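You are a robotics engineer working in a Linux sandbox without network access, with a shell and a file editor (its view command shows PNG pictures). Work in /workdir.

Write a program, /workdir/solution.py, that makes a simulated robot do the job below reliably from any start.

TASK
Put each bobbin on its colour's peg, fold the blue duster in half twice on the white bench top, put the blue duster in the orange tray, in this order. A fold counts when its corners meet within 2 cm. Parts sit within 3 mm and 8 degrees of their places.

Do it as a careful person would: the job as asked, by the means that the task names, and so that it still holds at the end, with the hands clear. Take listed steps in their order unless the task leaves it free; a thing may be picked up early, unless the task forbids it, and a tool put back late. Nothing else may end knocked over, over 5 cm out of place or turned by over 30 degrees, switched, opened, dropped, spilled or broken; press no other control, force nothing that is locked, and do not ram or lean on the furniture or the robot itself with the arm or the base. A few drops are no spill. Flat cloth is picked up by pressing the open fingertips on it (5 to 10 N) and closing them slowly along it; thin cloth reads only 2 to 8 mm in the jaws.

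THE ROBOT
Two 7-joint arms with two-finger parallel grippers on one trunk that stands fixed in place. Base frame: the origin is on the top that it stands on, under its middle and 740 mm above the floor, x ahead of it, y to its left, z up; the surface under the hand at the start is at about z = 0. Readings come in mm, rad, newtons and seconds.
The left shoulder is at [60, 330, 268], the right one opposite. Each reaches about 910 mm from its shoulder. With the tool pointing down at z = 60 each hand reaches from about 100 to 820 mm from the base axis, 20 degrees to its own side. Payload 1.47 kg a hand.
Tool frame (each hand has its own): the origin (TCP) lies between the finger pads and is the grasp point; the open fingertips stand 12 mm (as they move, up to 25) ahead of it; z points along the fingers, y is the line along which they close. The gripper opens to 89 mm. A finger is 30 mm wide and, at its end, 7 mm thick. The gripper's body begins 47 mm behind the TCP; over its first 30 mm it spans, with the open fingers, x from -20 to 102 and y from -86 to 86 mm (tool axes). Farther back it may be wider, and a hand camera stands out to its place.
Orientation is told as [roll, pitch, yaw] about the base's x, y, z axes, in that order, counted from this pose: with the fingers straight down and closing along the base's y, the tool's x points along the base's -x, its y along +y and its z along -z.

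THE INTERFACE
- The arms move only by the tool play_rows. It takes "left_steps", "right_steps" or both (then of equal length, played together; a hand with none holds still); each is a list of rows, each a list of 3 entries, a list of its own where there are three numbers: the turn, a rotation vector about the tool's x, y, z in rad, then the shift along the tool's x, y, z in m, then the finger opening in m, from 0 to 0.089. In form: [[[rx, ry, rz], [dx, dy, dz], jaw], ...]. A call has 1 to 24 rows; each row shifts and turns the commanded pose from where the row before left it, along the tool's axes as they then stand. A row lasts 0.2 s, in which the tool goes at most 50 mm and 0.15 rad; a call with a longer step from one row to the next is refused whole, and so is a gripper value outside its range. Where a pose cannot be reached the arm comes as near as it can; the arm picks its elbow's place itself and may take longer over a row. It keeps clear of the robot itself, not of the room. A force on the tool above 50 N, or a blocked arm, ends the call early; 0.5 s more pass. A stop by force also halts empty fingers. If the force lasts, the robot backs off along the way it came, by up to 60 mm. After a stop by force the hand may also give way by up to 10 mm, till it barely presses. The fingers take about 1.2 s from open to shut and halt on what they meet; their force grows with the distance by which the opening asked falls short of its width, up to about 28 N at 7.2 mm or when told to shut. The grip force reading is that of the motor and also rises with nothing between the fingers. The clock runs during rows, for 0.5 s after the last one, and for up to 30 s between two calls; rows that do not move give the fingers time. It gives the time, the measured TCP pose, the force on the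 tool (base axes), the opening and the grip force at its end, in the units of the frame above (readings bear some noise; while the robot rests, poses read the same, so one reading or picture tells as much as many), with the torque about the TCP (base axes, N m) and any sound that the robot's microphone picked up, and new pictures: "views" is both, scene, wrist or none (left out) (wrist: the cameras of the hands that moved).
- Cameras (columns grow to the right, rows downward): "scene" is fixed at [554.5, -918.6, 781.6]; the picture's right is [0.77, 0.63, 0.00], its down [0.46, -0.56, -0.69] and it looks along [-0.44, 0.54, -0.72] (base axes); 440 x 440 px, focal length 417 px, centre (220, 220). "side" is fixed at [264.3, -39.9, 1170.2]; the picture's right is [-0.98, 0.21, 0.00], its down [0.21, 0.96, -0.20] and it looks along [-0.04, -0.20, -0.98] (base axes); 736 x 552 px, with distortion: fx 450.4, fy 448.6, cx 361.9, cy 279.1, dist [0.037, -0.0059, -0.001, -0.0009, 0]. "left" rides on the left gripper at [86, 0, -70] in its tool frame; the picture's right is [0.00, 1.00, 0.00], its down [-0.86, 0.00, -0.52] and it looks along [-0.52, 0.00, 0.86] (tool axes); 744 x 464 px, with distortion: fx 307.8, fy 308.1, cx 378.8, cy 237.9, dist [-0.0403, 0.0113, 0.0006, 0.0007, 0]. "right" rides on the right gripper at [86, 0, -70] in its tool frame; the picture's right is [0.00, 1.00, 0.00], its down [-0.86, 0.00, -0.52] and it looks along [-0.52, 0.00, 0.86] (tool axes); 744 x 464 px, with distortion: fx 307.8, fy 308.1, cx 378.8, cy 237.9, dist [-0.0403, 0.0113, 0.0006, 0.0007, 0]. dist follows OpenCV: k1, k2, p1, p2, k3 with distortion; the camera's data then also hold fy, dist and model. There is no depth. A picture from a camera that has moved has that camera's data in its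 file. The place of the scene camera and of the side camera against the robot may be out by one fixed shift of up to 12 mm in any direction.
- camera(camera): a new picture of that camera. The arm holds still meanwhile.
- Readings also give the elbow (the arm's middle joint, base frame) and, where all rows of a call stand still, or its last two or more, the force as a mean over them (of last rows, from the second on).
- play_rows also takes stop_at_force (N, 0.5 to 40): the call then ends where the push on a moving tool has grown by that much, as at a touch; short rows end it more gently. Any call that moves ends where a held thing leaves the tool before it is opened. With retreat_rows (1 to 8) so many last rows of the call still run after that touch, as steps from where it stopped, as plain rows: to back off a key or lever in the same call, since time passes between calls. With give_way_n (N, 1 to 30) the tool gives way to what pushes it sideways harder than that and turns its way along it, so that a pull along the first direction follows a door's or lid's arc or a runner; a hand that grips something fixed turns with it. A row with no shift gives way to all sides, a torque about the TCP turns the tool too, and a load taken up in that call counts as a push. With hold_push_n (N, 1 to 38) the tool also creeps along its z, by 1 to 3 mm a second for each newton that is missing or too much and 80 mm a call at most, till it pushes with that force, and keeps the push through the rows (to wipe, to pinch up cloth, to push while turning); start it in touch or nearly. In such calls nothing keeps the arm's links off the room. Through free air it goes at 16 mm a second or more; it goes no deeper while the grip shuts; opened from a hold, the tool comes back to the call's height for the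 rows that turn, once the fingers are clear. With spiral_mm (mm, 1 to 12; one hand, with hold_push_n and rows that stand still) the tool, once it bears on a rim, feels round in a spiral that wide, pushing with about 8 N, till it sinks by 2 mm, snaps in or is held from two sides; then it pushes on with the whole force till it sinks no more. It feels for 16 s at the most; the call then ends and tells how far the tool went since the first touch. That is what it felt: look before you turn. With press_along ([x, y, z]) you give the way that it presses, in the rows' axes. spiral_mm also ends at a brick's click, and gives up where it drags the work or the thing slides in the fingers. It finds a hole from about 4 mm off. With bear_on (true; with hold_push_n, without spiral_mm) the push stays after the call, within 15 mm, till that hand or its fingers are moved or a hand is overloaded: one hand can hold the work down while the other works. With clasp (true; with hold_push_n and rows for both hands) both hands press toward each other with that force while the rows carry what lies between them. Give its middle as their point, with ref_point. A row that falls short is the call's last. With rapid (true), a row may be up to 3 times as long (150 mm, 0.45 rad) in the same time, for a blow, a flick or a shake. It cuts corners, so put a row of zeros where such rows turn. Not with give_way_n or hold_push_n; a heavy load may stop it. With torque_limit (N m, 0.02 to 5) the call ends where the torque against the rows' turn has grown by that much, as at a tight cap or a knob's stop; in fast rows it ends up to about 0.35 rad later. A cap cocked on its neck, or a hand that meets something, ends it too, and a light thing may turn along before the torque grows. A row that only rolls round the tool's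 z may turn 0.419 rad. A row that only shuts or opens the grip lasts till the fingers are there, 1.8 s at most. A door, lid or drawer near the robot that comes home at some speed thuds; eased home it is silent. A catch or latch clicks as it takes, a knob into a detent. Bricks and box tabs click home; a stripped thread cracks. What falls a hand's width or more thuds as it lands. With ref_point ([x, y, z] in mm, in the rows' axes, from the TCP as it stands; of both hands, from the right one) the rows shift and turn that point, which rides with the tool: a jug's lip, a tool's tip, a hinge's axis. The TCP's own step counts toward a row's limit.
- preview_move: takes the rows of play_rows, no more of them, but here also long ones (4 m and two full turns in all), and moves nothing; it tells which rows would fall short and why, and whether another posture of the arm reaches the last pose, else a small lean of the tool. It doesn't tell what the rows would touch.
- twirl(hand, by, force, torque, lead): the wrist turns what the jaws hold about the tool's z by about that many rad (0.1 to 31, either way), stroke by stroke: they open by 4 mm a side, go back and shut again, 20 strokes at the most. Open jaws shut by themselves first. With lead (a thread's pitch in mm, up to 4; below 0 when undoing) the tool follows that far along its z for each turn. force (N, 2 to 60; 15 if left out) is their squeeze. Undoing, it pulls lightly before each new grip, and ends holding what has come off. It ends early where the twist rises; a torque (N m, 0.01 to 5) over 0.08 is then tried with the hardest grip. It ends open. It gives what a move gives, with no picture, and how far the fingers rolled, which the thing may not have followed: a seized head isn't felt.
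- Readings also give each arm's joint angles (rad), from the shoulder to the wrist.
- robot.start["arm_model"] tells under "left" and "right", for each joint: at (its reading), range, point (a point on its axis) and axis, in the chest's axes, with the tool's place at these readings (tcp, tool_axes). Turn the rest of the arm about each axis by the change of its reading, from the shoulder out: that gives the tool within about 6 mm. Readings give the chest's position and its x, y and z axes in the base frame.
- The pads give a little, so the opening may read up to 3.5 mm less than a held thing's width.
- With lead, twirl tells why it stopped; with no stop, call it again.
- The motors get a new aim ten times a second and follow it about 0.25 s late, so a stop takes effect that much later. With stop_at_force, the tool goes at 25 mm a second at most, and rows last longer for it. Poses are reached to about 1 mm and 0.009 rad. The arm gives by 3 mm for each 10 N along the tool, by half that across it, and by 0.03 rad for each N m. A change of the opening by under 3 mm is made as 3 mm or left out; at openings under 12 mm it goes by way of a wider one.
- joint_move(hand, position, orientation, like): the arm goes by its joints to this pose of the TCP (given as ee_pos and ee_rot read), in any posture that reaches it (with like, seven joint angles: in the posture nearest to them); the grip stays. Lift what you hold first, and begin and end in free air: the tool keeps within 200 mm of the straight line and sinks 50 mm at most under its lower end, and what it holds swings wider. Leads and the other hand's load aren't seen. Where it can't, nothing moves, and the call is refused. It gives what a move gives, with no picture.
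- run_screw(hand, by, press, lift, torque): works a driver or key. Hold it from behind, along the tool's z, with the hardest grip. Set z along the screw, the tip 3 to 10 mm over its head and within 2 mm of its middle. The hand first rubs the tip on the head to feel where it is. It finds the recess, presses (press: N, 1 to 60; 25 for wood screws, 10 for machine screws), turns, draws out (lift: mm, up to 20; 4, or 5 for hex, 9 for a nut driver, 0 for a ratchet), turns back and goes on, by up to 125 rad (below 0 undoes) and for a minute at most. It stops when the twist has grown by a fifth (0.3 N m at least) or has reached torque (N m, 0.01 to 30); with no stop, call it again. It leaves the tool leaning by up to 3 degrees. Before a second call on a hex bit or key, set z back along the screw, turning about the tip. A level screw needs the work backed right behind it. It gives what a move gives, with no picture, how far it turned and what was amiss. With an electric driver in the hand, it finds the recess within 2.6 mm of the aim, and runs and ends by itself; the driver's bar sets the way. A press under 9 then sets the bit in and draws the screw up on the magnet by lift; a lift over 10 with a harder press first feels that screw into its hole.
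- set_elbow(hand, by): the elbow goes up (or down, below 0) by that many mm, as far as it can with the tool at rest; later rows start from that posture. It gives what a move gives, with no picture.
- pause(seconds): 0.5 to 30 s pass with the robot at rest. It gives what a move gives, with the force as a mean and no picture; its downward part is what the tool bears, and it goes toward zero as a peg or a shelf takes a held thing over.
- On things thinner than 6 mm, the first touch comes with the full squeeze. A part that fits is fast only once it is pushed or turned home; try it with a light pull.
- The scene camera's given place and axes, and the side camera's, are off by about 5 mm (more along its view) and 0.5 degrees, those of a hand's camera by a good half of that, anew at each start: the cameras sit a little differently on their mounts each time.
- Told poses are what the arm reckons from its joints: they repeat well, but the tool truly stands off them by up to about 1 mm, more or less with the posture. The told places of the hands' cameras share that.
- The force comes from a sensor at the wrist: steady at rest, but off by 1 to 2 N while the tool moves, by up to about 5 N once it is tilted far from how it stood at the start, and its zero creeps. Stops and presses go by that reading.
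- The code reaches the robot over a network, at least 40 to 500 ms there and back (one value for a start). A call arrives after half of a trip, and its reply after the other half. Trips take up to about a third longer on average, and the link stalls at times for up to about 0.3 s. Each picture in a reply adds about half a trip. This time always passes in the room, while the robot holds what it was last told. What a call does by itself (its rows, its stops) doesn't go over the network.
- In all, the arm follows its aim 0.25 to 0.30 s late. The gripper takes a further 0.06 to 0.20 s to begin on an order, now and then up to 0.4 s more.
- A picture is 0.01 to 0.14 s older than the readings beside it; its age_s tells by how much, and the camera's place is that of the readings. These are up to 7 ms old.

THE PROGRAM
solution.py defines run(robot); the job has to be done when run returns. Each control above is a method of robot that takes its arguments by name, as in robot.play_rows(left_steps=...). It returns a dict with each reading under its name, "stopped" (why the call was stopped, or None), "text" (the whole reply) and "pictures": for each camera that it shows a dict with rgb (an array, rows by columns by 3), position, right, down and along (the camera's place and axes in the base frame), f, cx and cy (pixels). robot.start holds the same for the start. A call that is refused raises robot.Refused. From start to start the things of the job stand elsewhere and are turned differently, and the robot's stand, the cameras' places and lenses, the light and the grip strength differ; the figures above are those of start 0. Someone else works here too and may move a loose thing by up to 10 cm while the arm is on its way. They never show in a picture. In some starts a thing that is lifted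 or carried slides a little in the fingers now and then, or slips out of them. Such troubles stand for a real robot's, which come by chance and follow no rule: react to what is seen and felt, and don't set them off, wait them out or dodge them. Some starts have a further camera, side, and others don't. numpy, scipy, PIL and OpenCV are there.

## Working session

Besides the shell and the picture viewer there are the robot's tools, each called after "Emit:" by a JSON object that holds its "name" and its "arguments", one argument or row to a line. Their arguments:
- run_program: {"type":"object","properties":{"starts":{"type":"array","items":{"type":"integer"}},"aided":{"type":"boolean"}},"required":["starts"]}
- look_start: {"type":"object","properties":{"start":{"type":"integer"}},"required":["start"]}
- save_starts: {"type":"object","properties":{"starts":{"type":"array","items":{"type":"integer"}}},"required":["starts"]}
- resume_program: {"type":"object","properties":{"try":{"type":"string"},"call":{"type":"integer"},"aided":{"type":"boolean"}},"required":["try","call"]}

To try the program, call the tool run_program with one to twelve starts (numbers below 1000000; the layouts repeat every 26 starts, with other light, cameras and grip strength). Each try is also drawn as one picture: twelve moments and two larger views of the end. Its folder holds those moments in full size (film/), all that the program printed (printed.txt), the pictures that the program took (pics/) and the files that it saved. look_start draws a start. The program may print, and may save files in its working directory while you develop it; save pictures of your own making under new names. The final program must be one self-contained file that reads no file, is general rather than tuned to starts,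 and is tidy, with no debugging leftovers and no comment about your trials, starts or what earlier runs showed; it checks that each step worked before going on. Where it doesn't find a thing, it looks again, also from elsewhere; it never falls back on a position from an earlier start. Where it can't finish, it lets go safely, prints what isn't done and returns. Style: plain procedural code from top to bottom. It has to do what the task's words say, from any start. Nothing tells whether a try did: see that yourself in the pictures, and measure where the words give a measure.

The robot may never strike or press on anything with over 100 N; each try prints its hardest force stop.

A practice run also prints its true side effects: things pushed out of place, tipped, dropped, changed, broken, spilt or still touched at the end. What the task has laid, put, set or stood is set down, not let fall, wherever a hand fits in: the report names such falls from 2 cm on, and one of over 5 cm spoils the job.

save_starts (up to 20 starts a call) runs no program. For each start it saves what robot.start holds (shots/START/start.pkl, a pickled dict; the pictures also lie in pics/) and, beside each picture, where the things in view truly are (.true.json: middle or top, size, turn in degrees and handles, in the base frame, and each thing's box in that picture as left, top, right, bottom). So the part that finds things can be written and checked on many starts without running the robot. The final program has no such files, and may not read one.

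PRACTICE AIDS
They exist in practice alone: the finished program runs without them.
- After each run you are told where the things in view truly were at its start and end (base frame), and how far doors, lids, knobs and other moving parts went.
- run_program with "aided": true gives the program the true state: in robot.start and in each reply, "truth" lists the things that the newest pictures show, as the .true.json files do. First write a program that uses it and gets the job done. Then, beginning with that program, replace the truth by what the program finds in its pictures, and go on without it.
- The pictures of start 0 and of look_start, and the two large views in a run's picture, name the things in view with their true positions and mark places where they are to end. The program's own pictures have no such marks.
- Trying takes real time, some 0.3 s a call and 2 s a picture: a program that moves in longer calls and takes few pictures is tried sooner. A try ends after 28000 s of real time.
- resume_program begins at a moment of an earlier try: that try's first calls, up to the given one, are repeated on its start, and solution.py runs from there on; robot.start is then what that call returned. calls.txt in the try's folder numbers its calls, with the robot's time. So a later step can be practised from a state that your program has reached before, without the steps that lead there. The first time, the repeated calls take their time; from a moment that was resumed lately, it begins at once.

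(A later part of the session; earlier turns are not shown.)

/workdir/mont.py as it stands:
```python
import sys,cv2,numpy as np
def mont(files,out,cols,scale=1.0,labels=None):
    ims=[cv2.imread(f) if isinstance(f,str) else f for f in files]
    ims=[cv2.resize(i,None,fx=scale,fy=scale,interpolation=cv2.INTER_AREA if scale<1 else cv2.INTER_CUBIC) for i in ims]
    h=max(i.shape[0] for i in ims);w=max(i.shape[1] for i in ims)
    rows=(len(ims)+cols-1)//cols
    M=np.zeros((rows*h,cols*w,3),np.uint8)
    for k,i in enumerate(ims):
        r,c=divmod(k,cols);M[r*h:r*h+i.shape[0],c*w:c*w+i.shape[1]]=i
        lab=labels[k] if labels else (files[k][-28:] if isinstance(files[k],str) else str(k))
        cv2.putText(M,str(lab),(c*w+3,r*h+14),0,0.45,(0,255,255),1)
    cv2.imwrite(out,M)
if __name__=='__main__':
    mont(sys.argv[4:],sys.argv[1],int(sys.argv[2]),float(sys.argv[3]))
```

```bash
cd /workdir; cat src/40_cloth_see.py src/50_cloth.py
```

```text
# ---------------------------------------------------------------- duster and tray in pictures

def disc(diameter):
    return cv2.getStructuringElement(cv2.MORPH_ELLIPSE, (int(diameter) | 1,) * 2)


def see_duster(view, level=3.0, cell=1.5):
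    """The duster's outline (counter-clockwise, a point every 1.5 mm), stripes and corners; None if it is not seen."""
    xy = grid((20, -950), (now["front"] + 120, 750), cell)
    colours, seen = sample(view, xy, level)
    red, green, blue = np.moveaxis(np.log(np.maximum(balanced(view, colours), 0.02)), -1, 0)
    tint = cv2.GaussianBlur(blue - red, (0, 0), 0.7)
    mask = seen & (tint > 0.26) & (blue - green > 0.12)
    for height in (PLATE_TOP, PLATE_TOP + BOBBIN_HEIGHT):
        shadow = on_level(view, np.column_stack(project(view, [at(peg_of("blue"), height)])), level)
        mask &= np.linalg.norm(xy - shadow, axis=2) > DISC_RADIUS + 2
    mask = cv2.morphologyEx(mask.astype(np.uint8), cv2.MORPH_OPEN, disc(2))
    mask = cv2.morphologyEx(mask, cv2.MORPH_CLOSE, disc(13 / cell))
    contour = max(cv2.findContours(mask, cv2.RETR_EXTERNAL, cv2.CHAIN_APPROX_NONE)[0], key=cv2.contourArea, default=None)
    if contour is None or cv2.contourArea(contour) * cell ** 2 < 1500:
        return None
    cells = contour[::1 if cv2.contourArea(contour[..., ::-1].copy(), True) > 0 else -1, 0, ::-1]
    points = ndimage.gaussian_filter1d(xy[tuple(cells.T)], 0.8, axis=0, mode="wrap")
    lengths = np.concatenate([[0], np.cumsum(np.linalg.norm(np.diff(points, axis=0), axis=1))])
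    stations = np.arange(0, lengths[-1], 1.5)
    outline = np.column_stack([np.interp(stations, lengths, c) for c in points.T])
    hidden = cv2.dilate((~seen).astype(np.uint8), disc(10 / cell))[tuple(cells.T)]
    slopes = (cv2.Sobel(tint, cv2.CV_32F, 0, 1) + 1j * cv2.Sobel(tint, cv2.CV_32F, 1, 0)) ** 2
    inner = cv2.erode(mask, disc(8 / cell)) > 0
    duster = {"outline": outline, "hidden": np.interp(stations, lengths, hidden) > 0,
              "inner": xy[inner], "slopes": slopes[inner], "area": cv2.contourArea(outline.astype(np.float32))}
    duster["middle"] = duster["inner"].mean(axis=0) if inner.any() else outline.mean(axis=0)
    duster["corners"] = sorted(find_corners(duster), key=lambda corner: -corner["score"])
    return duster


def edge_from(points):
    """Fits the edge along points that lead away from a corner: a point on it, its direction and its visible length."""
    near = points[3:19]
    middle = near.mean(axis=0)
    direction = np.linalg.svd(near - middle)[2][0]
    direction *= np.sign(direction @ (near[-1] - near[0]))
    chords = points[8:] - points[:-8]
    astray = (chords @ direction < 0.8 * np.linalg.norm(chords, axis=1)) & (np.arange(len(chords)) > 2)
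    return middle, direction, 1.5 * (np.argmax(astray) + 5 if astray.any() else len(points))


def find_corners(duster):
    """The outline's points; a point scores near 1 if it is sharp, square and in line with the stripes, as a true corner is."""
    outline = duster["outline"]
    before, after = outline - np.roll(outline, 10, axis=0), np.roll(outline, -10, axis=0) - outline
    bends = wrap(np.degrees(np.arctan2(after[:, 1], after[:, 0]) - np.arctan2(before[:, 1], before[:, 0])))
    for i in np.flatnonzero((bends > 40) & (bends == ndimage.maximum_filter1d(bends, 21, mode="wrap"))):
        if duster["hidden"].take(np.arange(i - 14, i + 15), mode="wrap").any():
            continue
        middles, edges, lengths = zip(*(edge_from(outline.take(i + way * np.arange(80), axis=0, mode="wrap")) for way in (1, -1)))
        opening = wrap(heading(edges[1]) - heading(edges[0]))
        tip = outline[i]
        if 30 < opening < 150:
            tip = middles[0] + edges[0] * np.linalg.solve(np.column_stack([edges[0], -edges[1]]), middles[1] - middles[0])[0]
        blunt = norm(tip - outline[i])
        slopes = duster["slopes"][np.linalg.norm(duster["inner"] - outline[i], axis=1) < 42]
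        stripes = np.degrees(np.angle(slopes.sum())) / 2
        askew = np.mean([abs(wrap(4 * (heading(edge) - stripes))) / 4 for edge in edges])
        score = np.exp(-((opening - 90) / 25) ** 2 - (askew / 16) ** 2 - (max(blunt - 2.5, 0) / 2.5) ** 2)
        yield {"tip": tip if blunt < 6 else outline[i], "edges": edges, "lengths": lengths, "score": float(score),
               "inward": unit(unit(after[i]) - unit(before[i])) if score < 0.2 else unit(edges[0] + edges[1]),
               "index": i, "why": (opening, askew, blunt)}


def hem_between(duster, first, second):
    """How much of the shorter way round the outline between two corners is a straight hem, from 0 to 1."""
    count = len(duster["outline"])
    steps = (second["index"] - first["index"] + count // 2) % count - count // 2
    points = duster["outline"].take(first["index"] + np.arange(0, steps, 12 * np.sign(steps)), axis=0, mode="wrap")
    in_line = []
    for a, b in zip(points, points[2:]):
        slopes = duster["slopes"][np.linalg.norm(duster["inner"] - (a + b) / 2, axis=1) < 28]
        in_line.append(abs(wrap(4 * heading(b - a) - 2 * np.degrees(np.angle(slopes.sum())))) < 60)
    return np.mean(in_line) * (1.5 * abs(steps) < 1.2 * norm(first["tip"] - second["tip"]))


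def box_of(duster):
    """The least box round the duster: its middle, its side that lies more along y, its other side, and how well it is filled."""
    corners = cv2.boxPoints(cv2.minAreaRect(duster["outline"].astype(np.float32))).astype(float)
    along, other = sorted((corners[1] - corners[0], corners[2] - corners[1]), key=lambda side: -abs(unit(side)[1]))
    return corners.mean(axis=0), along * np.sign(along[1]), other * np.sign(other[0]), duster["area"] / norm(along) / norm(other)


def see_tray(view):
    """The tray's middle and turn, if all of it is in the picture; else None."""
    xy = grid((-50, -600), (now["front"] + 50, 800), 3.0)
    colours, seen = sample(view, xy, TRAY_RIM)
    mask = cv2.morphologyEx((colour_fit(balanced(view, colours), "copper") * seen > 0.4).astype(np.uint8), cv2.MORPH_OPEN, disc(2))
    contour = max(cv2.findContours(mask, cv2.RETR_EXTERNAL, cv2.CHAIN_APPROX_NONE)[0], key=cv2.contourArea, default=None)
    if contour is None:
        return None
    middle, size, turn = cv2.minAreaRect(xy[contour[:, 0, 1], contour[:, 0, 0]].astype(np.float32))
    trace("tray", middle, size, turn)
    return vec(*middle, wrap(4 * turn) / 4) if np.all(np.abs(np.array(size) - 2 * TRAY_HALF) < 25) else None


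# ---------------------------------------------------------------- handling cloth

def view_from_above(hand, y):
    """A view of the bench's front part, left and right of y; None if the hand cannot get there."""
    rise(hand, 110)
    y = np.clip(y, foot(hand)[1] - 480, foot(hand)[1] + 480)
    for back, height, pitch in ((70, 350, -2), (50, 350, 0), (110, 290, 8)):
        if travel(hand, vec(now["front"] - back, y, height), pointing(180, pitch)):
            return look(hand)
    return None


def find_tray():
    for hand, y in (("left", now["tray"][1]), ("left", 400), ("left", 0), ("right", 100)):
        park(other_hand(hand))
        view = view_from_above(hand, y)
        tray = view and see_tray(view)
        if tray is not None:
            now["tray"] = tray
            return
    raise GiveUp("the tray is not in sight")


def find_bench_end():
    park("left")
    for y in (-560, -760, -400):
        view = view_from_above("right", y)
        end, length = bench_edge(view, 1, -1, (now["front"] - 200, -1100), (now["front"] - 20, -420)) if view else (0, 0)
        trace("bench end", end, length)
        if length > 120:
            now["bench end"] = max(end + 8, -900)
            return
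    raise GiveUp("the end of the bench is not in sight")


def find_duster(hand="right"):
    """Looks at all of the duster from above."""
    park(other_hand(hand))
    go(hand, jaw=OPEN)
    best = None
    for y in (None, None, -500, -150, 200, None):
        view = view_from_above(hand, now["duster y"] if y is None else y)
        duster = view and see_duster(view)
        if duster and (best is None or duster["area"] > 0.9 * best["area"]):
            best, now["duster y"] = duster, duster["middle"][1]
            if duster["area"] > 12000 and duster["hidden"].mean() < 0.03 and abs(now["duster y"] - place_of(hand)[1]) < 170:
                break
    if best is None:
        raise GiveUp("the duster is not in sight")
    cloth_log("survey", best)
    return best


def holds_cloth(hand):
    return now[hand + " jaw"] == 0 and gap_of(hand) > 0.5


def grip_of(hand):
    """Where the fingertips are, and the hand's yaw."""
    return vec(*(place_of(hand) + FINGER_REACH * axes_of(hand)[:, 2]), now[hand + " yaw"])


def carry_pose(hand, grip):
    """The tool pose for a grip (x, y, z, yaw), as upright as the arm's reach and the elbow's room allow."""
    hinge = at(-across(unit(grip[:2] - foot(hand))), 0)
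    for margin, tilt in itertools.product((40, 10, -100), (0, 10, -10, 20, -20, 30, -30, 40, -40, 50, 60, 70)):
        axes = Rotation.from_rotvec(tilt * hinge, degrees=True).as_matrix() @ pointing(grip[3])
        place = grip[:3] - FINGER_REACH * axes[:, 2]
        if posture(hand, place, axes, margin=margin, swivels=(0.0,)) is not None:
            break
    return place, axes, None


def carry(paths, step=30.0, **options):
    """Takes the fingertips of one hand or both through their grips (x, y, z, yaw). Tells whether the cloth is still held."""
    paths = {hand: np.vstack([grip_of(hand), *path]) for hand, path in paths.items()}
    lengths = np.max([np.linalg.norm(np.diff(path[:, :3], axis=0), axis=1) for path in paths.values()], axis=0)
    ways = {hand: [carry_pose(hand, grip) for a, b, length in zip(path, path[1:], lengths)
                   for grip in np.linspace(a, b, int(length / 90) + 2)[1:]] for hand, path in paths.items()}
    stopped = move(ways, step, **options)
    for hand, path in paths.items():
        now[hand + " yaw"] = path[-1, 3]
    return all(holds_cloth(hand) for hand in paths) and (not stopped or "stop_at_force" in options)


def let_go(hands):
    move({hand: [(None, None, PINCH_JAW)] for hand in hands}, least=6)
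    cloth_log("opened")
    carry({hand: [grip_of(hand) + (0, 0, 30, 0)] for hand in hands}, 12.0)
    carry({hand: [grip_of(hand) + (0, 0, 70, 0)] for hand in hands})


def put_down():
    """Lowers whatever cloth is still held to the bench, and opens both hands."""
    for hand in sorted(HANDS, key=holds_cloth):
        if holds_cloth(hand):
            _, y, z, yaw = grip_of(hand)
            y_end = np.clip(y, now["tray"][1] - 520, now["tray"][1] - 230)
            carry({hand: [(now["front"] - 130, y, z, yaw), (now["front"] - 130, y_end, 25, yaw)]})
            let_go([hand])
        go(hand, jaw=OPEN)
        park(hand)


def finger_space(xy, inward, margin=4):
    """Whether open fingers round a point stay on the bench, off the holder and off the tray's rim."""
    fingers = xy + np.array([s * inward + t * across(inward) for s in (-38, -15, 15, 38) for t in (-15, 0, 15)])
    beyond = np.abs((fingers - now["tray"][:2]) @ plane_turn(now["tray"][2])) - (TRAY_HALF - 15)
    off_tray = np.linalg.norm(np.maximum(beyond, 0), axis=1).min() > 15 + margin or beyond.max() < 0
    return xy[0] < now["front"] - 8 - margin and not on_holder(fingers, 2 + margin).any() and off_tray


def pinch_postures(hand, xy, inward):
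    """The yaws, with their hover postures, in which a hand can pinch at a point, closing along a direction."""
    outward = heading(xy - foot(hand)) + 180
    for turn in sorted((wrap(heading(inward) + side - outward) for side in (90, -90)), key=abs):
        if abs(turn) < 135 and finger_space(xy, inward):
            joints = hover_posture(hand, at(xy, 20), pointing(outward + turn))
            if joints is not None:
                yield outward + turn, joints


def close_look(hand, xy, yaw, joints):
    """Hovers over a point with the fingers ready, and gives the duster as seen from there; or None."""
    rise(hand, 110)
    go(hand, jaw=PINCH_JAW)
    now[hand + " yaw"] = yaw
    return see_duster(look(hand)) if travel(hand, at(xy, HOVER), pointing(yaw), joints, HOVER - 10) else None


def touch_down(hand, xy, inward, jaw):
    now[hand + " yaw"] += wrap(2 * (heading(inward) + 90 - now[hand + " yaw"])) / 2
    axes = pointing(now[hand + " yaw"])
    go(hand, at(xy, 80), axes, jaw)
    go(hand, at(xy, 58), axes, stop_at_force=5)
    go(hand, at(xy, 10), axes, step=5.0, stop_at_force=3)


def pinch(hand, xy, inward, jaw=PINCH_JAW):
    """Presses the open fingertips on the cloth, closes them along it and lifts a little. Tells whether it is held."""
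    touch_down(hand, xy, inward, jaw)
    trace("touched", hand, place_of(hand), inward)
    go(hand, least=3, hold_push_n=7)
    go(hand, jaw=0.0, least=10, hold_push_n=7)
    trace("closed", place_of(hand), gap_of(hand))
    go(hand, place_of(hand) + 25 * UP, step=9.0)
    cloth_log("pinched " + hand)
    return holds_cloth(hand)


def tease_out(hand, corner):
    """Drags a corner that barely shows from under the rest, with the shut fingertips."""
    short, long = (corner["edges"][k] for k in np.argsort(corner["lengths"]))
    xy = corner["tip"] + 14 * short + 18 * long
    touch_down(hand, xy, short, 0.0)
    end = xy - 50 * short
    go(hand, at((min(end[0], now["front"] - 25), end[1]), place_of(hand)[2]), step=6.0, hold_push_n=4)
    rise(hand, HOVER)
    cloth_log("teased")


def corner_near(duster, xy, reach):
    corners = [corner for corner in (duster["corners"] if duster else []) if norm(corner["tip"] - xy) < reach]
    return max(corners, key=lambda corner: corner["score"] - norm(corner["tip"] - xy) / 60, default=None)


def pinch_point(corner, square):
    """Where to pinch a corner and along what: square to its front edge, or along its middle line."""
    if square:
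        back, side = sorted(corner["edges"], key=lambda edge: edge[0])
        return corner["tip"] + PINCH_DEPTH * back + 16 * side, back
    return corner["tip"] + PINCH_DEPTH * corner["inward"], corner["inward"]


def pinch_plans(hand, corner):
    """The ways in which a hand can pinch a corner: square or not, the yaw and the hover posture."""
    faces_front = corner["score"] > 0.5 and corner["inward"][0] < -0.4
    for square in ((TUNE["square"], not TUNE["square"]) if faces_front else (False,)):
        for yaw, joints in pinch_postures(hand, *pinch_point(corner, square)):
            yield square, yaw, joints


def pinch_corner(hand, corner, plan, alone):
    """Looks closely at a corner and pinches it, if need be without the rest. Gives it as seen, or None if it is not held."""
    square, yaw, joints = plan
    for teased in (False, True):
        duster = close_look(hand, pinch_point(corner, square)[0], yaw, joints)
        seen = corner_near(duster, corner["tip"], 60 if teased else 25)
        trace("corner", hand, corner["tip"], seen and (seen["tip"], seen["score"], seen["lengths"], seen["why"]), square)
        if seen is None and duster and np.linalg.norm(duster["outline"] - corner["tip"], axis=1).min() < 15:
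            seen = {**corner, "score": 0.0}
        if seen is None:
            return None
        if teased or not alone or seen["score"] < 0.4 or min(seen["lengths"]) > 50:
            break
        tease_out(hand, seen)
    xy, inward = pinch_point(seen, square and seen["score"] > 0.3)
    return {**seen, "held at": xy} if finger_space(xy, inward, -2) and pinch(hand, xy, inward) else None


# ---------------------------------------------------------------- spreading and the first fold

def lane():
    """The strip of bench along which the duster is drawn out: its x, and y at its two ends."""
    corners = now["holder"][:2] + (PLATE_HALF * np.array([(1, 1), (1, -1), (-1, 1), (-1, -1)])) @ plane_turn(now["holder"][2]).T
    x = np.clip(corners[:, 0].max() + 90, now["front"] - 135, now["front"] - 90)
    return x, now["bench end"] + 130, min(now["tray"][1] - TRAY_HALF - 65, 200)


def pointedness(duster, corner):
    """How far a corner stands out of the duster, from 0 to 1."""
    return 1 - np.sum(np.linalg.norm(duster["inner"] - corner["tip"], axis=1) < 50) * 1.5 ** 2 / (np.pi * 50 ** 2 / 2)


def draw_out(duster, failed):
    """Hangs the duster from one point and lays it down drawn out. Gives the places where corners then lie."""
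    def merit(corner):
        tried = sum(norm(corner["tip"] - tip) < 40 for tip in failed)
        return corner["known"] + 0.6 * corner["score"] + pointedness(duster, corner) - 0.5 * tried

    corners = sorted(duster["corners"], key=merit, reverse=True)
    corner, plan = next(((corner, plan) for corner in corners for plan in pinch_plans("right", corner)), (None, None))
    if corner is None:
        raise GiveUp("no part of the duster can be reached")
    failed.append(corner["tip"])
    if not pinch_corner("right", corner, plan, False):
        return None
    failed.clear()
    x, first, last = lane()
    y = grip_of("right")[1]
    top = np.sqrt(2) * DUSTER
    if not carry({"right": [(x, y, 330, 180), (x, (y + first) / 2, top, 180), (x, first, top, 180)]}, 40.0):
        return []
    now["reading"] = now["robot"].pause(seconds=1.0)
    cloth_log("hanging")
    if not carry({"right": [(x, first + 20, top - 45, 180), (x, first + 110, top - 85, 180), (x, last - 40, 35, 180), (x, last, 10, 180)]}):
        return []
    let_go(["right"])
    now["duster y"] = last - 250
    return [vec(x, last + 15), vec(x, first)]


def mark_known(duster, ends):
    """After the duster was drawn out, its far end is a corner; so is its near end if it is as long as its diagonal."""
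    for corner in duster["corners"]:
        corner["known"] = 0.0
    if ends and duster["corners"]:
        far = min(duster["corners"], key=lambda corner: corner["tip"][1])
        near = max(duster["corners"], key=lambda corner: corner["tip"][1])
        far["known"] = 0.7
        near["known"] = 0.7 * (norm(near["tip"] - far["tip"]) > 1.3 * DUSTER)


def choose_pair(duster):
    """Two corners, or a corner and a point on its hem, for the left and the right hand; with yaws and postures."""
    ranked = []
    for left, right in itertools.permutations(duster["corners"], 2):
        span = left["tip"] - right["tip"]
        sure, other = sorted((max(corner["score"], corner["known"]) for corner in (left, right)), reverse=True)
        if sure > 0.5 and 180 < norm(span) < DUSTER + 25 and span[1] > 0.4 * norm(span):
            other = max(other, 0.45 * hem_between(duster, left, right))
            ahead = (left["tip"][0] + right["tip"][0]) / 2 - duster["middle"][0]
            if other > 0.27:
                ranked.append((sure + other + norm(span) / 1500 + np.clip(ahead / 400, -0.2, 0.2), left, right))
    for merit, left, right in sorted(ranked, key=lambda entry: -entry[0]):
        for left_plan, right_plan in itertools.product(pinch_plans("left", left), pinch_plans("right", right)):
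            if gap_between(arm_balls("left", left_plan[2]), arm_balls("right", right_plan[2])) > 25:
                trace("pair", merit, [(c["tip"], c["score"], c["known"]) for c in (left, right)], left_plan[:2], right_plan[:2])
                return {"left": (left, left_plan), "right": (right, right_plan)}
    return None


def abreast(x, z, half, yaws):
    """Grips for both hands, side by side over the folding place."""
    for y in now["tray"][1] - TRAY_HALF - DUSTER / 2 - vec(32, 22, 14):
        if not on_holder(grid((now["front"] - 240, y - DUSTER / 2), (now["front"], y), 10.0)).any():
            break
    return {hand: vec(x, y + side_of(hand) * half, z, yaws[hand]) for hand in HANDS}


def carry_both(stations, step=30.0, **options):
    return carry({hand: [station[hand] for station in stations] for hand in HANDS}, step, **options)


def hang_and_lay(clean):
    """Hangs the duster taut between the hands and lays its lower half on the bench. Tells whether it is still held."""
    front, span = now["front"], (grip_of("left") - grip_of("right"))[:2]
    yaws = {hand: now[hand + " yaw"] + 90 - heading(span) for hand in HANDS}
    half, top = norm(span) / 2, DUSTER + 10
    lifted = {hand: grip_of(hand) + (0, 0, 100, 0) for hand in HANDS}
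    if not carry_both([lifted, abreast(front - 100, top, half - 5, yaws)], 35.0):
        return False
    if not carry_both([abreast(front - 100, top, DUSTER / 2 - 18, yaws)], 2.5, stop_at_force=4):
        return False
    half = (grip_of("left") - grip_of("right"))[1] / 2 - 5 * bool(now["reading"]["stopped"])
    trace("stretched", half, clean, now["reading"]["left_contact_force"], now["reading"]["right_contact_force"])
    cloth_log("taut", scene=True)
    path = ((25, top - 10), (25, top - 40), (65, top - 70), (225, 165), (160, 135))
    return carry_both([abreast(front - back, z, half, yaws) for back, z in path], 22.0)


def lower_corners():
    """The two corners of the half that lies on the bench, if it lies flat; else None."""
    corners = {}
    for hand in HANDS:
        expected = vec(now["front"] - 45, grip_of(hand)[1] + 16 * side_of(hand))
        corners[hand] = corner_near(see_duster(look(hand)), expected, 70)
        trace("lower", hand, corners[hand] and (corners[hand]["tip"], corners[hand]["score"], corners[hand]["lengths"]))
    cloth_log("half laid", scene=True)
    if all(corner and corner["score"] > 0.4 for corner in corners.values()):
        if abs(norm(corners["left"]["tip"] - corners["right"]["tip"]) - DUSTER) < 30:
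            return corners
    return None


def fold_over(held, corners):
    """Lays the held corners on the lower ones."""
    along = unit(corners["left"]["tip"] - corners["right"]["tip"])
    back = across(along)
    goals = {}
    for hand in HANDS:
        edges = np.array(sorted(held[hand]["edges"], key=lambda edge: edge[0]))
        depth, inset = edges @ (held[hand]["held at"] - held[hand]["tip"])
        goals[hand] = corners[hand]["tip"] + depth * back - inset * side_of(hand) * along
    path = ((60, 85), (18, 38), (0, 16), (0, TUNE["low"]))
    arrived = carry({hand: [(*(goals[hand] + short * back), z, now[hand + " yaw"] + heading(along) - 90) for short, z in path]
                  for hand in HANDS}, 12.0)
    cloth_log("over")
    if arrived:
        let_go(HANDS)
    return arrived


def spread_and_fold():
    """Works the duster open until it can be taken by two neighbouring corners and folded in half."""
    ends, failed, two_handed = [], [], 0
    for _ in range(TUNE.get("rounds", 14)):
        duster = find_duster()
        mark_known(duster, ends)
        pair = choose_pair(duster) if (ends or duster["area"] > 0.36 * DUSTER ** 2) and two_handed < 4 else None
        if pair is None:
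            drawn = draw_out(duster, failed)
            ends, two_handed = ends if drawn is None else drawn, 0
            put_down() if not drawn else None
            continue
        two_handed += 1
        seen = {}
        for hand in sorted(HANDS, key=lambda h: min(pair[h][0]["lengths"])):
            if hand == "left":
                park("right") if not seen else None
            seen[hand] = pinch_corner(hand, *pair[hand], True)
            if not seen[hand]:
                break
        if not all(seen.values()):
            let_go([hand for hand in seen])
            continue
        ends = []
        clean = all(corner["score"] > 0.5 and min(corner["lengths"]) > 55 and corner["inward"][0] < -0.3 for corner in seen.values())
        now["duster y"] = now["tray"][1] - 340
        if hang_and_lay(clean):
            corners = lower_corners()
            if clean and corners:
                if fold_over(seen, corners):
                    return
            elif carry({hand: [(now["front"] - 190, *grip_of(hand)[1:2], 25, now[hand + " yaw"])] for hand in HANDS}):
                let_go(HANDS)
                continue
        put_down()
    raise GiveUp("the duster could not be spread out")


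# ---------------------------------------------------------------- the second fold and the tray

def pinch_edge(hand, duster, xy, inward, depth, jaw):
    """Pinches all layers at a point of the duster's edge, unless it has moved since it was seen."""
    plan = next(pinch_postures(hand, xy + depth * inward, inward), None)
    seen = plan and close_look(hand, xy + depth * inward, *plan)
    if not seen:
        return False
    points = seen["outline"][~seen["hidden"]]
    drift = np.linalg.norm(points[::5, None] - duster["outline"], axis=2).min(axis=1)
    beside = points[(np.abs((points - xy) @ across(inward)) < 15) & (np.abs((points - xy) @ inward) < 25)]
    trace("edge", xy, np.percentile(drift, [50, 75, 90]), np.median((beside - xy) @ inward) if len(beside) else None)
    if len(beside) == 0 or np.percentile(drift, 75) > 12:
        return False
    return pinch(hand, xy + (np.median((beside - xy) @ inward) + depth) * inward, inward, jaw)


def fold_again():
    for _ in range(3):
        duster = find_duster()
        middle, along, other, fill = box_of(duster)
        trace("box", middle, along, other, fill)
        keep("once")
        inward = unit(along)
        if pinch_edge("right", duster, middle - along / 2, inward, TUNE["depth2"], TUNE["jaw2"]):
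            reach = norm(along) / 2 - TUNE["depth2"]
            path = [(*(middle - reach * toward(angle)[0] * inward), 12 + TUNE["arc"] * toward(angle)[1], now["right yaw"])
                    for angle in (25, 50, 70, 90)]
            carry({"right": path}, 15.0)
            cloth_log("apex", scene=True)
            path = [(*(middle - reach * toward(angle)[0] * inward), 12 + TUNE["arc"] * toward(angle)[1], now["right yaw"])
                    for angle in (110, 130, 150, 165, 180)]
            carry({"right": path}, 12.0)
            cloth_log("over2", scene=True)
            let_go(["right"])
            return
        let_go(["right"])


def lay_in_tray():
    find_tray()
    for _ in range(3):
        duster = find_duster("left")
        middle, along, other, fill = box_of(duster)
        trace("box", middle, along, other, fill)
        keep("twice")
        if pinch_edge("left", duster, middle - along / 2, unit(along), 22, 60):
            tray, ahead = now["tray"][:2], toward(now["tray"][2] + 90)
            yaw = now["left yaw"] + heading(ahead) - heading(along)
            top = norm(along) - 25
            path = [(*middle, top, yaw), (*middle, top + 55, yaw), (*(tray + 100 * ahead), top + 55, yaw)]
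            carry({"left": path}, 22.0)
            cloth_log("over tray", scene=True)
            path = [(*(tray + s * ahead), z, yaw) for s, z in ((100, top + 12), (70, top - 15), (-55, 40), (-72, 16))]
            carry({"left": path}, 14.0)
            let_go(["left"])
            find_duster("left")
            return
        let_go(["left"])


def fold_duster():
    find_tray()
    find_bench_end()
    now["duster y"] = now["tray"][1] - 350
    spread_and_fold()
    fold_again()
    lay_in_tray()
```

```bash
cd /workdir; cat dev/prelude.py dev/off.py dev/t9.py dev/e7.py; cat build.py; ls runs/011_start26 runs/011_start26/pics | head -40
```

```text
import time as _time, pickle as _pickle
np.set_printoptions(precision=1, suppress=True, linewidth=200)
_T0 = _time.time()
def _fmt(a):
    if isinstance(a, (float, np.floating)): return f"{a:.2f}"
    if isinstance(a, (tuple, list)): return "(" + ", ".join(_fmt(b) for b in a) + ")"
    if isinstance(a, dict): return "{" + ", ".join(f"{k}: {_fmt(b)}" for k, b in a.items()) + "}"
    return str(a)
def trace(*a):
    if a[0][0] == '?' and not a[1]: return
    with open('log.txt', 'a') as f:
        print(f"[{now['reading']['clock']:.0f}|{_time.time()-_T0:.0f}|c{_N[0]}]", *[_fmt(b) for b in a], file=f)
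_N = [0]
_PIC = [0]
_CLOCK = [0]
_STATES = []
_TRUTH = {}
class Spy:
    def __init__(self, robot): self.r = robot; self.start = robot.start; self.Refused = robot.Refused; self.note(robot.start)
    def note(self, r):
        for t in (r.get('truth') or []): _TRUTH[t['name']] = t
    def __getattr__(self, name):
        f = getattr(self.r, name)
        def g(*a, **k):
            r = f(*a, **k); _N[0] += 1; self.note(r)
            if r.get('stopped') and 'as much as was asked' not in str(r['stopped']):
                trace("STOPPED", name, r['stopped'][:110], *[r.get(h + x) for h in HANDS for x in ('_ee_pos', '_contact_force', '_joint angles')])
            if name == 'camera':
                _PIC[0] += 1
                with open('cams.txt', 'a') as c: print(_PIC[0], _N[0], k['camera'], gap_of('left'), gap_of('right'), file=c)
            if 'clock' in r: _CLOCK[0] = r['clock']
            return r
        return g
def truth_log(tag, colour):
    t = _TRUTH.get(colour + ' wire bobbin')
    if t: trace("   truth", tag, t['centre'], t.get('tilt'), "peg", peg_of(colour), "H", _TRUTH['bobbin holder']['centre'], _TRUTH['bobbin holder']['yaw'])
_begin = begin
def begin(robot): _begin(Spy(robot))
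def cloth_truth():
    now["robot"].camera(camera="side")
    return _TRUTH.get('blue duster')
def cloth_log(tag, duster=None, scene=False):
    if duster: trace("   seen", 'pic', _PIC[0], 'area %.2f' % (duster['area'] / DUSTER ** 2), [(c['tip'].round().astype(int).tolist(), round(c['score'], 2)) for c in duster['corners'][:4]])
    if 'truth' not in now["robot"].start: return
    if not duster: now["robot"].camera(camera="scene")
    d = _TRUTH.get('blue duster')
    trace("   cloth", tag, np.array(d['own_corners']).round().astype(int).tolist(), d['lies_open'], 'top', int(d['top_z']),
          *[f"{h[0]}={(place_of(h) + 25 * axes_of(h)[:, 2]).round().astype(int).tolist()}/{gap_of(h)}" for h in HANDS if now[h + ' jaw'] < 70])
def keep(tag):
    with open(f'state_{tag}.pkl', 'wb') as f:
        _pickle.dump({'_clock': _CLOCK[0], '_tag': tag, **{k: v for k, v in now.items() if k not in ('robot', 'reading', 'survey')}}, f)
    trace("KEPT", tag, _CLOCK[0])
def restore():
    import base64, zlib
    clock = now['reading']['clock']
    if clock < 1: return None
    states = [_pickle.loads(zlib.decompress(base64.b64decode(s))) for s in _STATES]
    state = min(states, key=lambda s: abs(s['_clock'] - clock))
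    trace("RESTORED", state['_tag'], state['_clock'], clock)
    now.update({k: v for k, v in state.items() if k[0] != '_'})
    return state['_tag']
import sys, glob, json, pickle, os
src=''.join(open(f).read() for f in sorted(glob.glob('/workdir/src/*.py')))
def trace(*a): print(*a)
exec(src)
np.set_printoptions(precision=2,suppress=True,linewidth=200)
read_arm_model(pickle.load(open('/workdir/shots/0/start.pkl','rb')))
now['front']=500.0
def truth(i):
    T = {}
    for j in (i%26, i%26 + 26):
        for f in glob.glob(f'/workdir/shots/{j}/pics/*.true.json'):
            for t in json.load(open(f))['things']: T[t['name']] = t
    return T
def loadview(f, gap=89, corr=np.zeros(6)):
    c = json.load(open(f.replace('.png', '.json')))
    c['rgb'] = cv2.imread(f)[:, :, ::-1].copy()
    v = corrected(c, corr)
    if 'scene' in f or 'side' in f:
        v['free']=np.full(c['rgb'].shape[:2],255,np.uint8); return v
    cam=np.array([[0,1,0],[-0.8554,0,-0.518],[-0.518,0,0.8554]]).T
    R=v['frame']@cam.T; p=v['place']-R@[86,0,-70]
    now['reading']={'right_ee_pos':p,'right_ee_rot':Rotation.from_matrix(R@DOWN).as_euler('xyz'),'right_finger_gap':gap}
    v['free']=free_of_fingers(v,'right'); v['tcp']=p; v['tool']=R
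    return v
sys.path.insert(0,'/workdir')
from mont import mont
def load_state(run):
    f=sorted(glob.glob(run+'/state_*.pkl'))
    if f:
        s=pickle.load(open(f[0],'rb')); now.update({k:s[k] for k in ('front','holder','colours','left camera','right camera')})
def draw_duster(f, gap=89, true=None, lo=None, size=(300,620), scale=1.0):
    hand='left' if 'left' in f else 'right'
    v=loadview(f,gap,now.get(hand+' camera',np.zeros(6))); d=see_duster(v)
    mid=d['middle'] if d else v['tcp'][:2]
    lo=mid-np.array(size)/2 if lo is None else np.array(lo,float)
    xy=grid(lo,lo+np.array(size)-0.01,1/scale); c,seen=sample(v,xy,3.0)
    im=np.ascontiguousarray(np.clip(c[...,::-1]*1.2,0,255).astype(np.uint8))
    px=lambda p:(int(round((p[1]-lo[1])*scale)),int(round((p[0]-lo[0])*scale)))
    if d:
        for p,h in zip(d['outline'][::2],d['hidden'][::2]): cv2.circle(im,px(p),0,(0,0,0) if h else (0,255,255),-1)
        for k in d['corners']:
            col=(0,200,0) if k['score']>0.35 else (0,0,255)
            if k['score']>0.1:
                for e,l in zip(k['edges'],k['lengths']): cv2.line(im,px(k['tip']),px(k['tip']+e*l),col,1)
            cv2.putText(im,'%d'%(100*k['score']),px(k['tip']-k['inward']*14+vec(4,-8)),0,0.45,col,1)
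    for t in (true if true is not None else []): cv2.circle(im,px(t),4+int(min(t[2],60)/6),(255,0,255),1)
    cv2.putText(im,f.split('runs/')[-1].replace('/pics','').replace('start',''),(2,12),0,0.4,(0,0,0),1)
    return im,d
def tile(ims,cols,out='/workdir/v/a.png'):
    h=max(i.shape[0] for i in ims); w=max(i.shape[1] for i in ims)
    ims=[np.pad(i,((0,h-i.shape[0]),(0,w-i.shape[1]),(0,0))) for i in ims]
    ims+=[np.zeros((h,w,3),np.uint8)]*(-len(ims)%cols)
    cv2.imwrite(out,np.vstack([np.hstack(ims[i:i+cols]) for i in range(0,len(ims),cols)]))
exec(open('/workdir/dev/off.py').read())
import re,time
ims=[]
for s in (10,22,24,11,0,3):
    run=f'runs/008_start{s}'; load_state(run)
    L=[l for l in open(run+'/log.txt') if 'cloth ' in l]
    get=lambda l:np.array(eval(re.search(r'\(\(.*\)\)',l).group(0)),float)
    f=sorted(glob.glob(run+'/pics/*left.png'))[-1]
    t=time.time(); im,d=draw_duster(f,true=get(L[-1])); ims.append(im)
    print(s,round(time.time()-t,2),[(k['tip'].round().tolist(),round(k['score'],2),np.round(k['why']).tolist(),k['lengths']) for k in d['corners'][:3]])
    fs=sorted(glob.glob(run+'/pics/*.png')); i=[j for j,x in enumerate(fs) if 'side' in x and j>5][0]
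    ims.append(draw_duster(fs[i+1],true=get(L[0]),size=(300,320))[0])
tile([np.hstack(ims[i:i+2]) for i in range(0,12,2)],2)
_run = run
def run(robot):
    rng = np.random.default_rng(int(robot.start['pictures']['scene']['f'] * 1000 + abs(robot.start['pictures']['scene']['position'][0]) * 10))
    TUNE.update(square=bool(rng.integers(2)), low=float(rng.choice([5, 10])), rounds=6)
    TUNE['jaw2'], TUNE['depth2'] = [(60.0, 22.0), (80.0, 30.0)][rng.integers(2)]
    with open('log.txt', 'a') as f: print('TUNE', TUNE, file=f)
    try:
        _run(robot)
    except Exception:
        import traceback
        trace("CRASH", traceback.format_exc())
import sys, glob, re
src = ''.join(open(f).read() for f in sorted(glob.glob('/workdir/src/*.py')))
if sys.argv[1:] == ['final']:
    import ast
    drop = set()
    for node in ast.walk(ast.parse(src)):
        if isinstance(node, ast.Expr) and isinstance(node.value, ast.Call) and getattr(node.value.func, 'id', '') in ('trace', 'truth_log', 'keep', 'cloth_log'):
            drop |= set(range(node.lineno, node.end_lineno + 1))
    src = ''.join(l for i, l in enumerate(src.splitlines(True), 1) if i not in drop)
else:
    src += open('/workdir/dev/prelude.py').read() + ''.join('\n' + open(f).read() for f in sys.argv[1:] if f.endswith('.py'))
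    import pickle, zlib, base64, os
    for f in sys.argv[1:]:
        if f.endswith('.pkl'):
            s = pickle.load(open(f, 'rb')); s.pop('room', None)
            calls = [l.split() for l in open(os.path.dirname(f) + '/calls.txt') if l[0].isdigit()]
            if '_clock' not in s:
                tag = os.path.basename(f)[6:-4]
                line = [l for l in open(os.path.dirname(f) + '/log.txt') if 'KEPT ' + tag in l][0]
                t = float(line[1:].split('|')[0])
                s['_tag'], s['_clock'] = tag, max(float(c[1]) for c in calls if float(c[1]) < t + 0.8)
            print(f, 'call', [(c[0], c[1], c[3]) for c in calls if abs(float(c[1]) - s['_clock']) < 0.25])
            src += '_STATES.append(%r)\n' % base64.b64encode(zlib.compress(pickle.dumps(s))).decode()
compile(src, 'solution.py', 'exec')
open('/workdir/solution.py', 'w').write(src)
print(len(src.splitlines()), 'lines')
runs/011_start26:
calls.txt
cams.txt
film
film.png
log.txt
pics
printed.txt
solution.py
state_bobbins.pkl

runs/011_start26/pics:
000_left.json
000_left.png
000_right.json
000_right.png
000_scene.json
000_scene.png
000_side.json
000_side.png
006_right.json
006_right.png
009_right.json
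009_right.png
013_right.json
013_right.png
016_right.json
016_right.png
031_right.json
031_right.png
035_right.json
035_right.png
040_right.json
040_right.png
042_right.json
042_right.png
050_right.json
050_right.png
052_right.json
052_right.png
```

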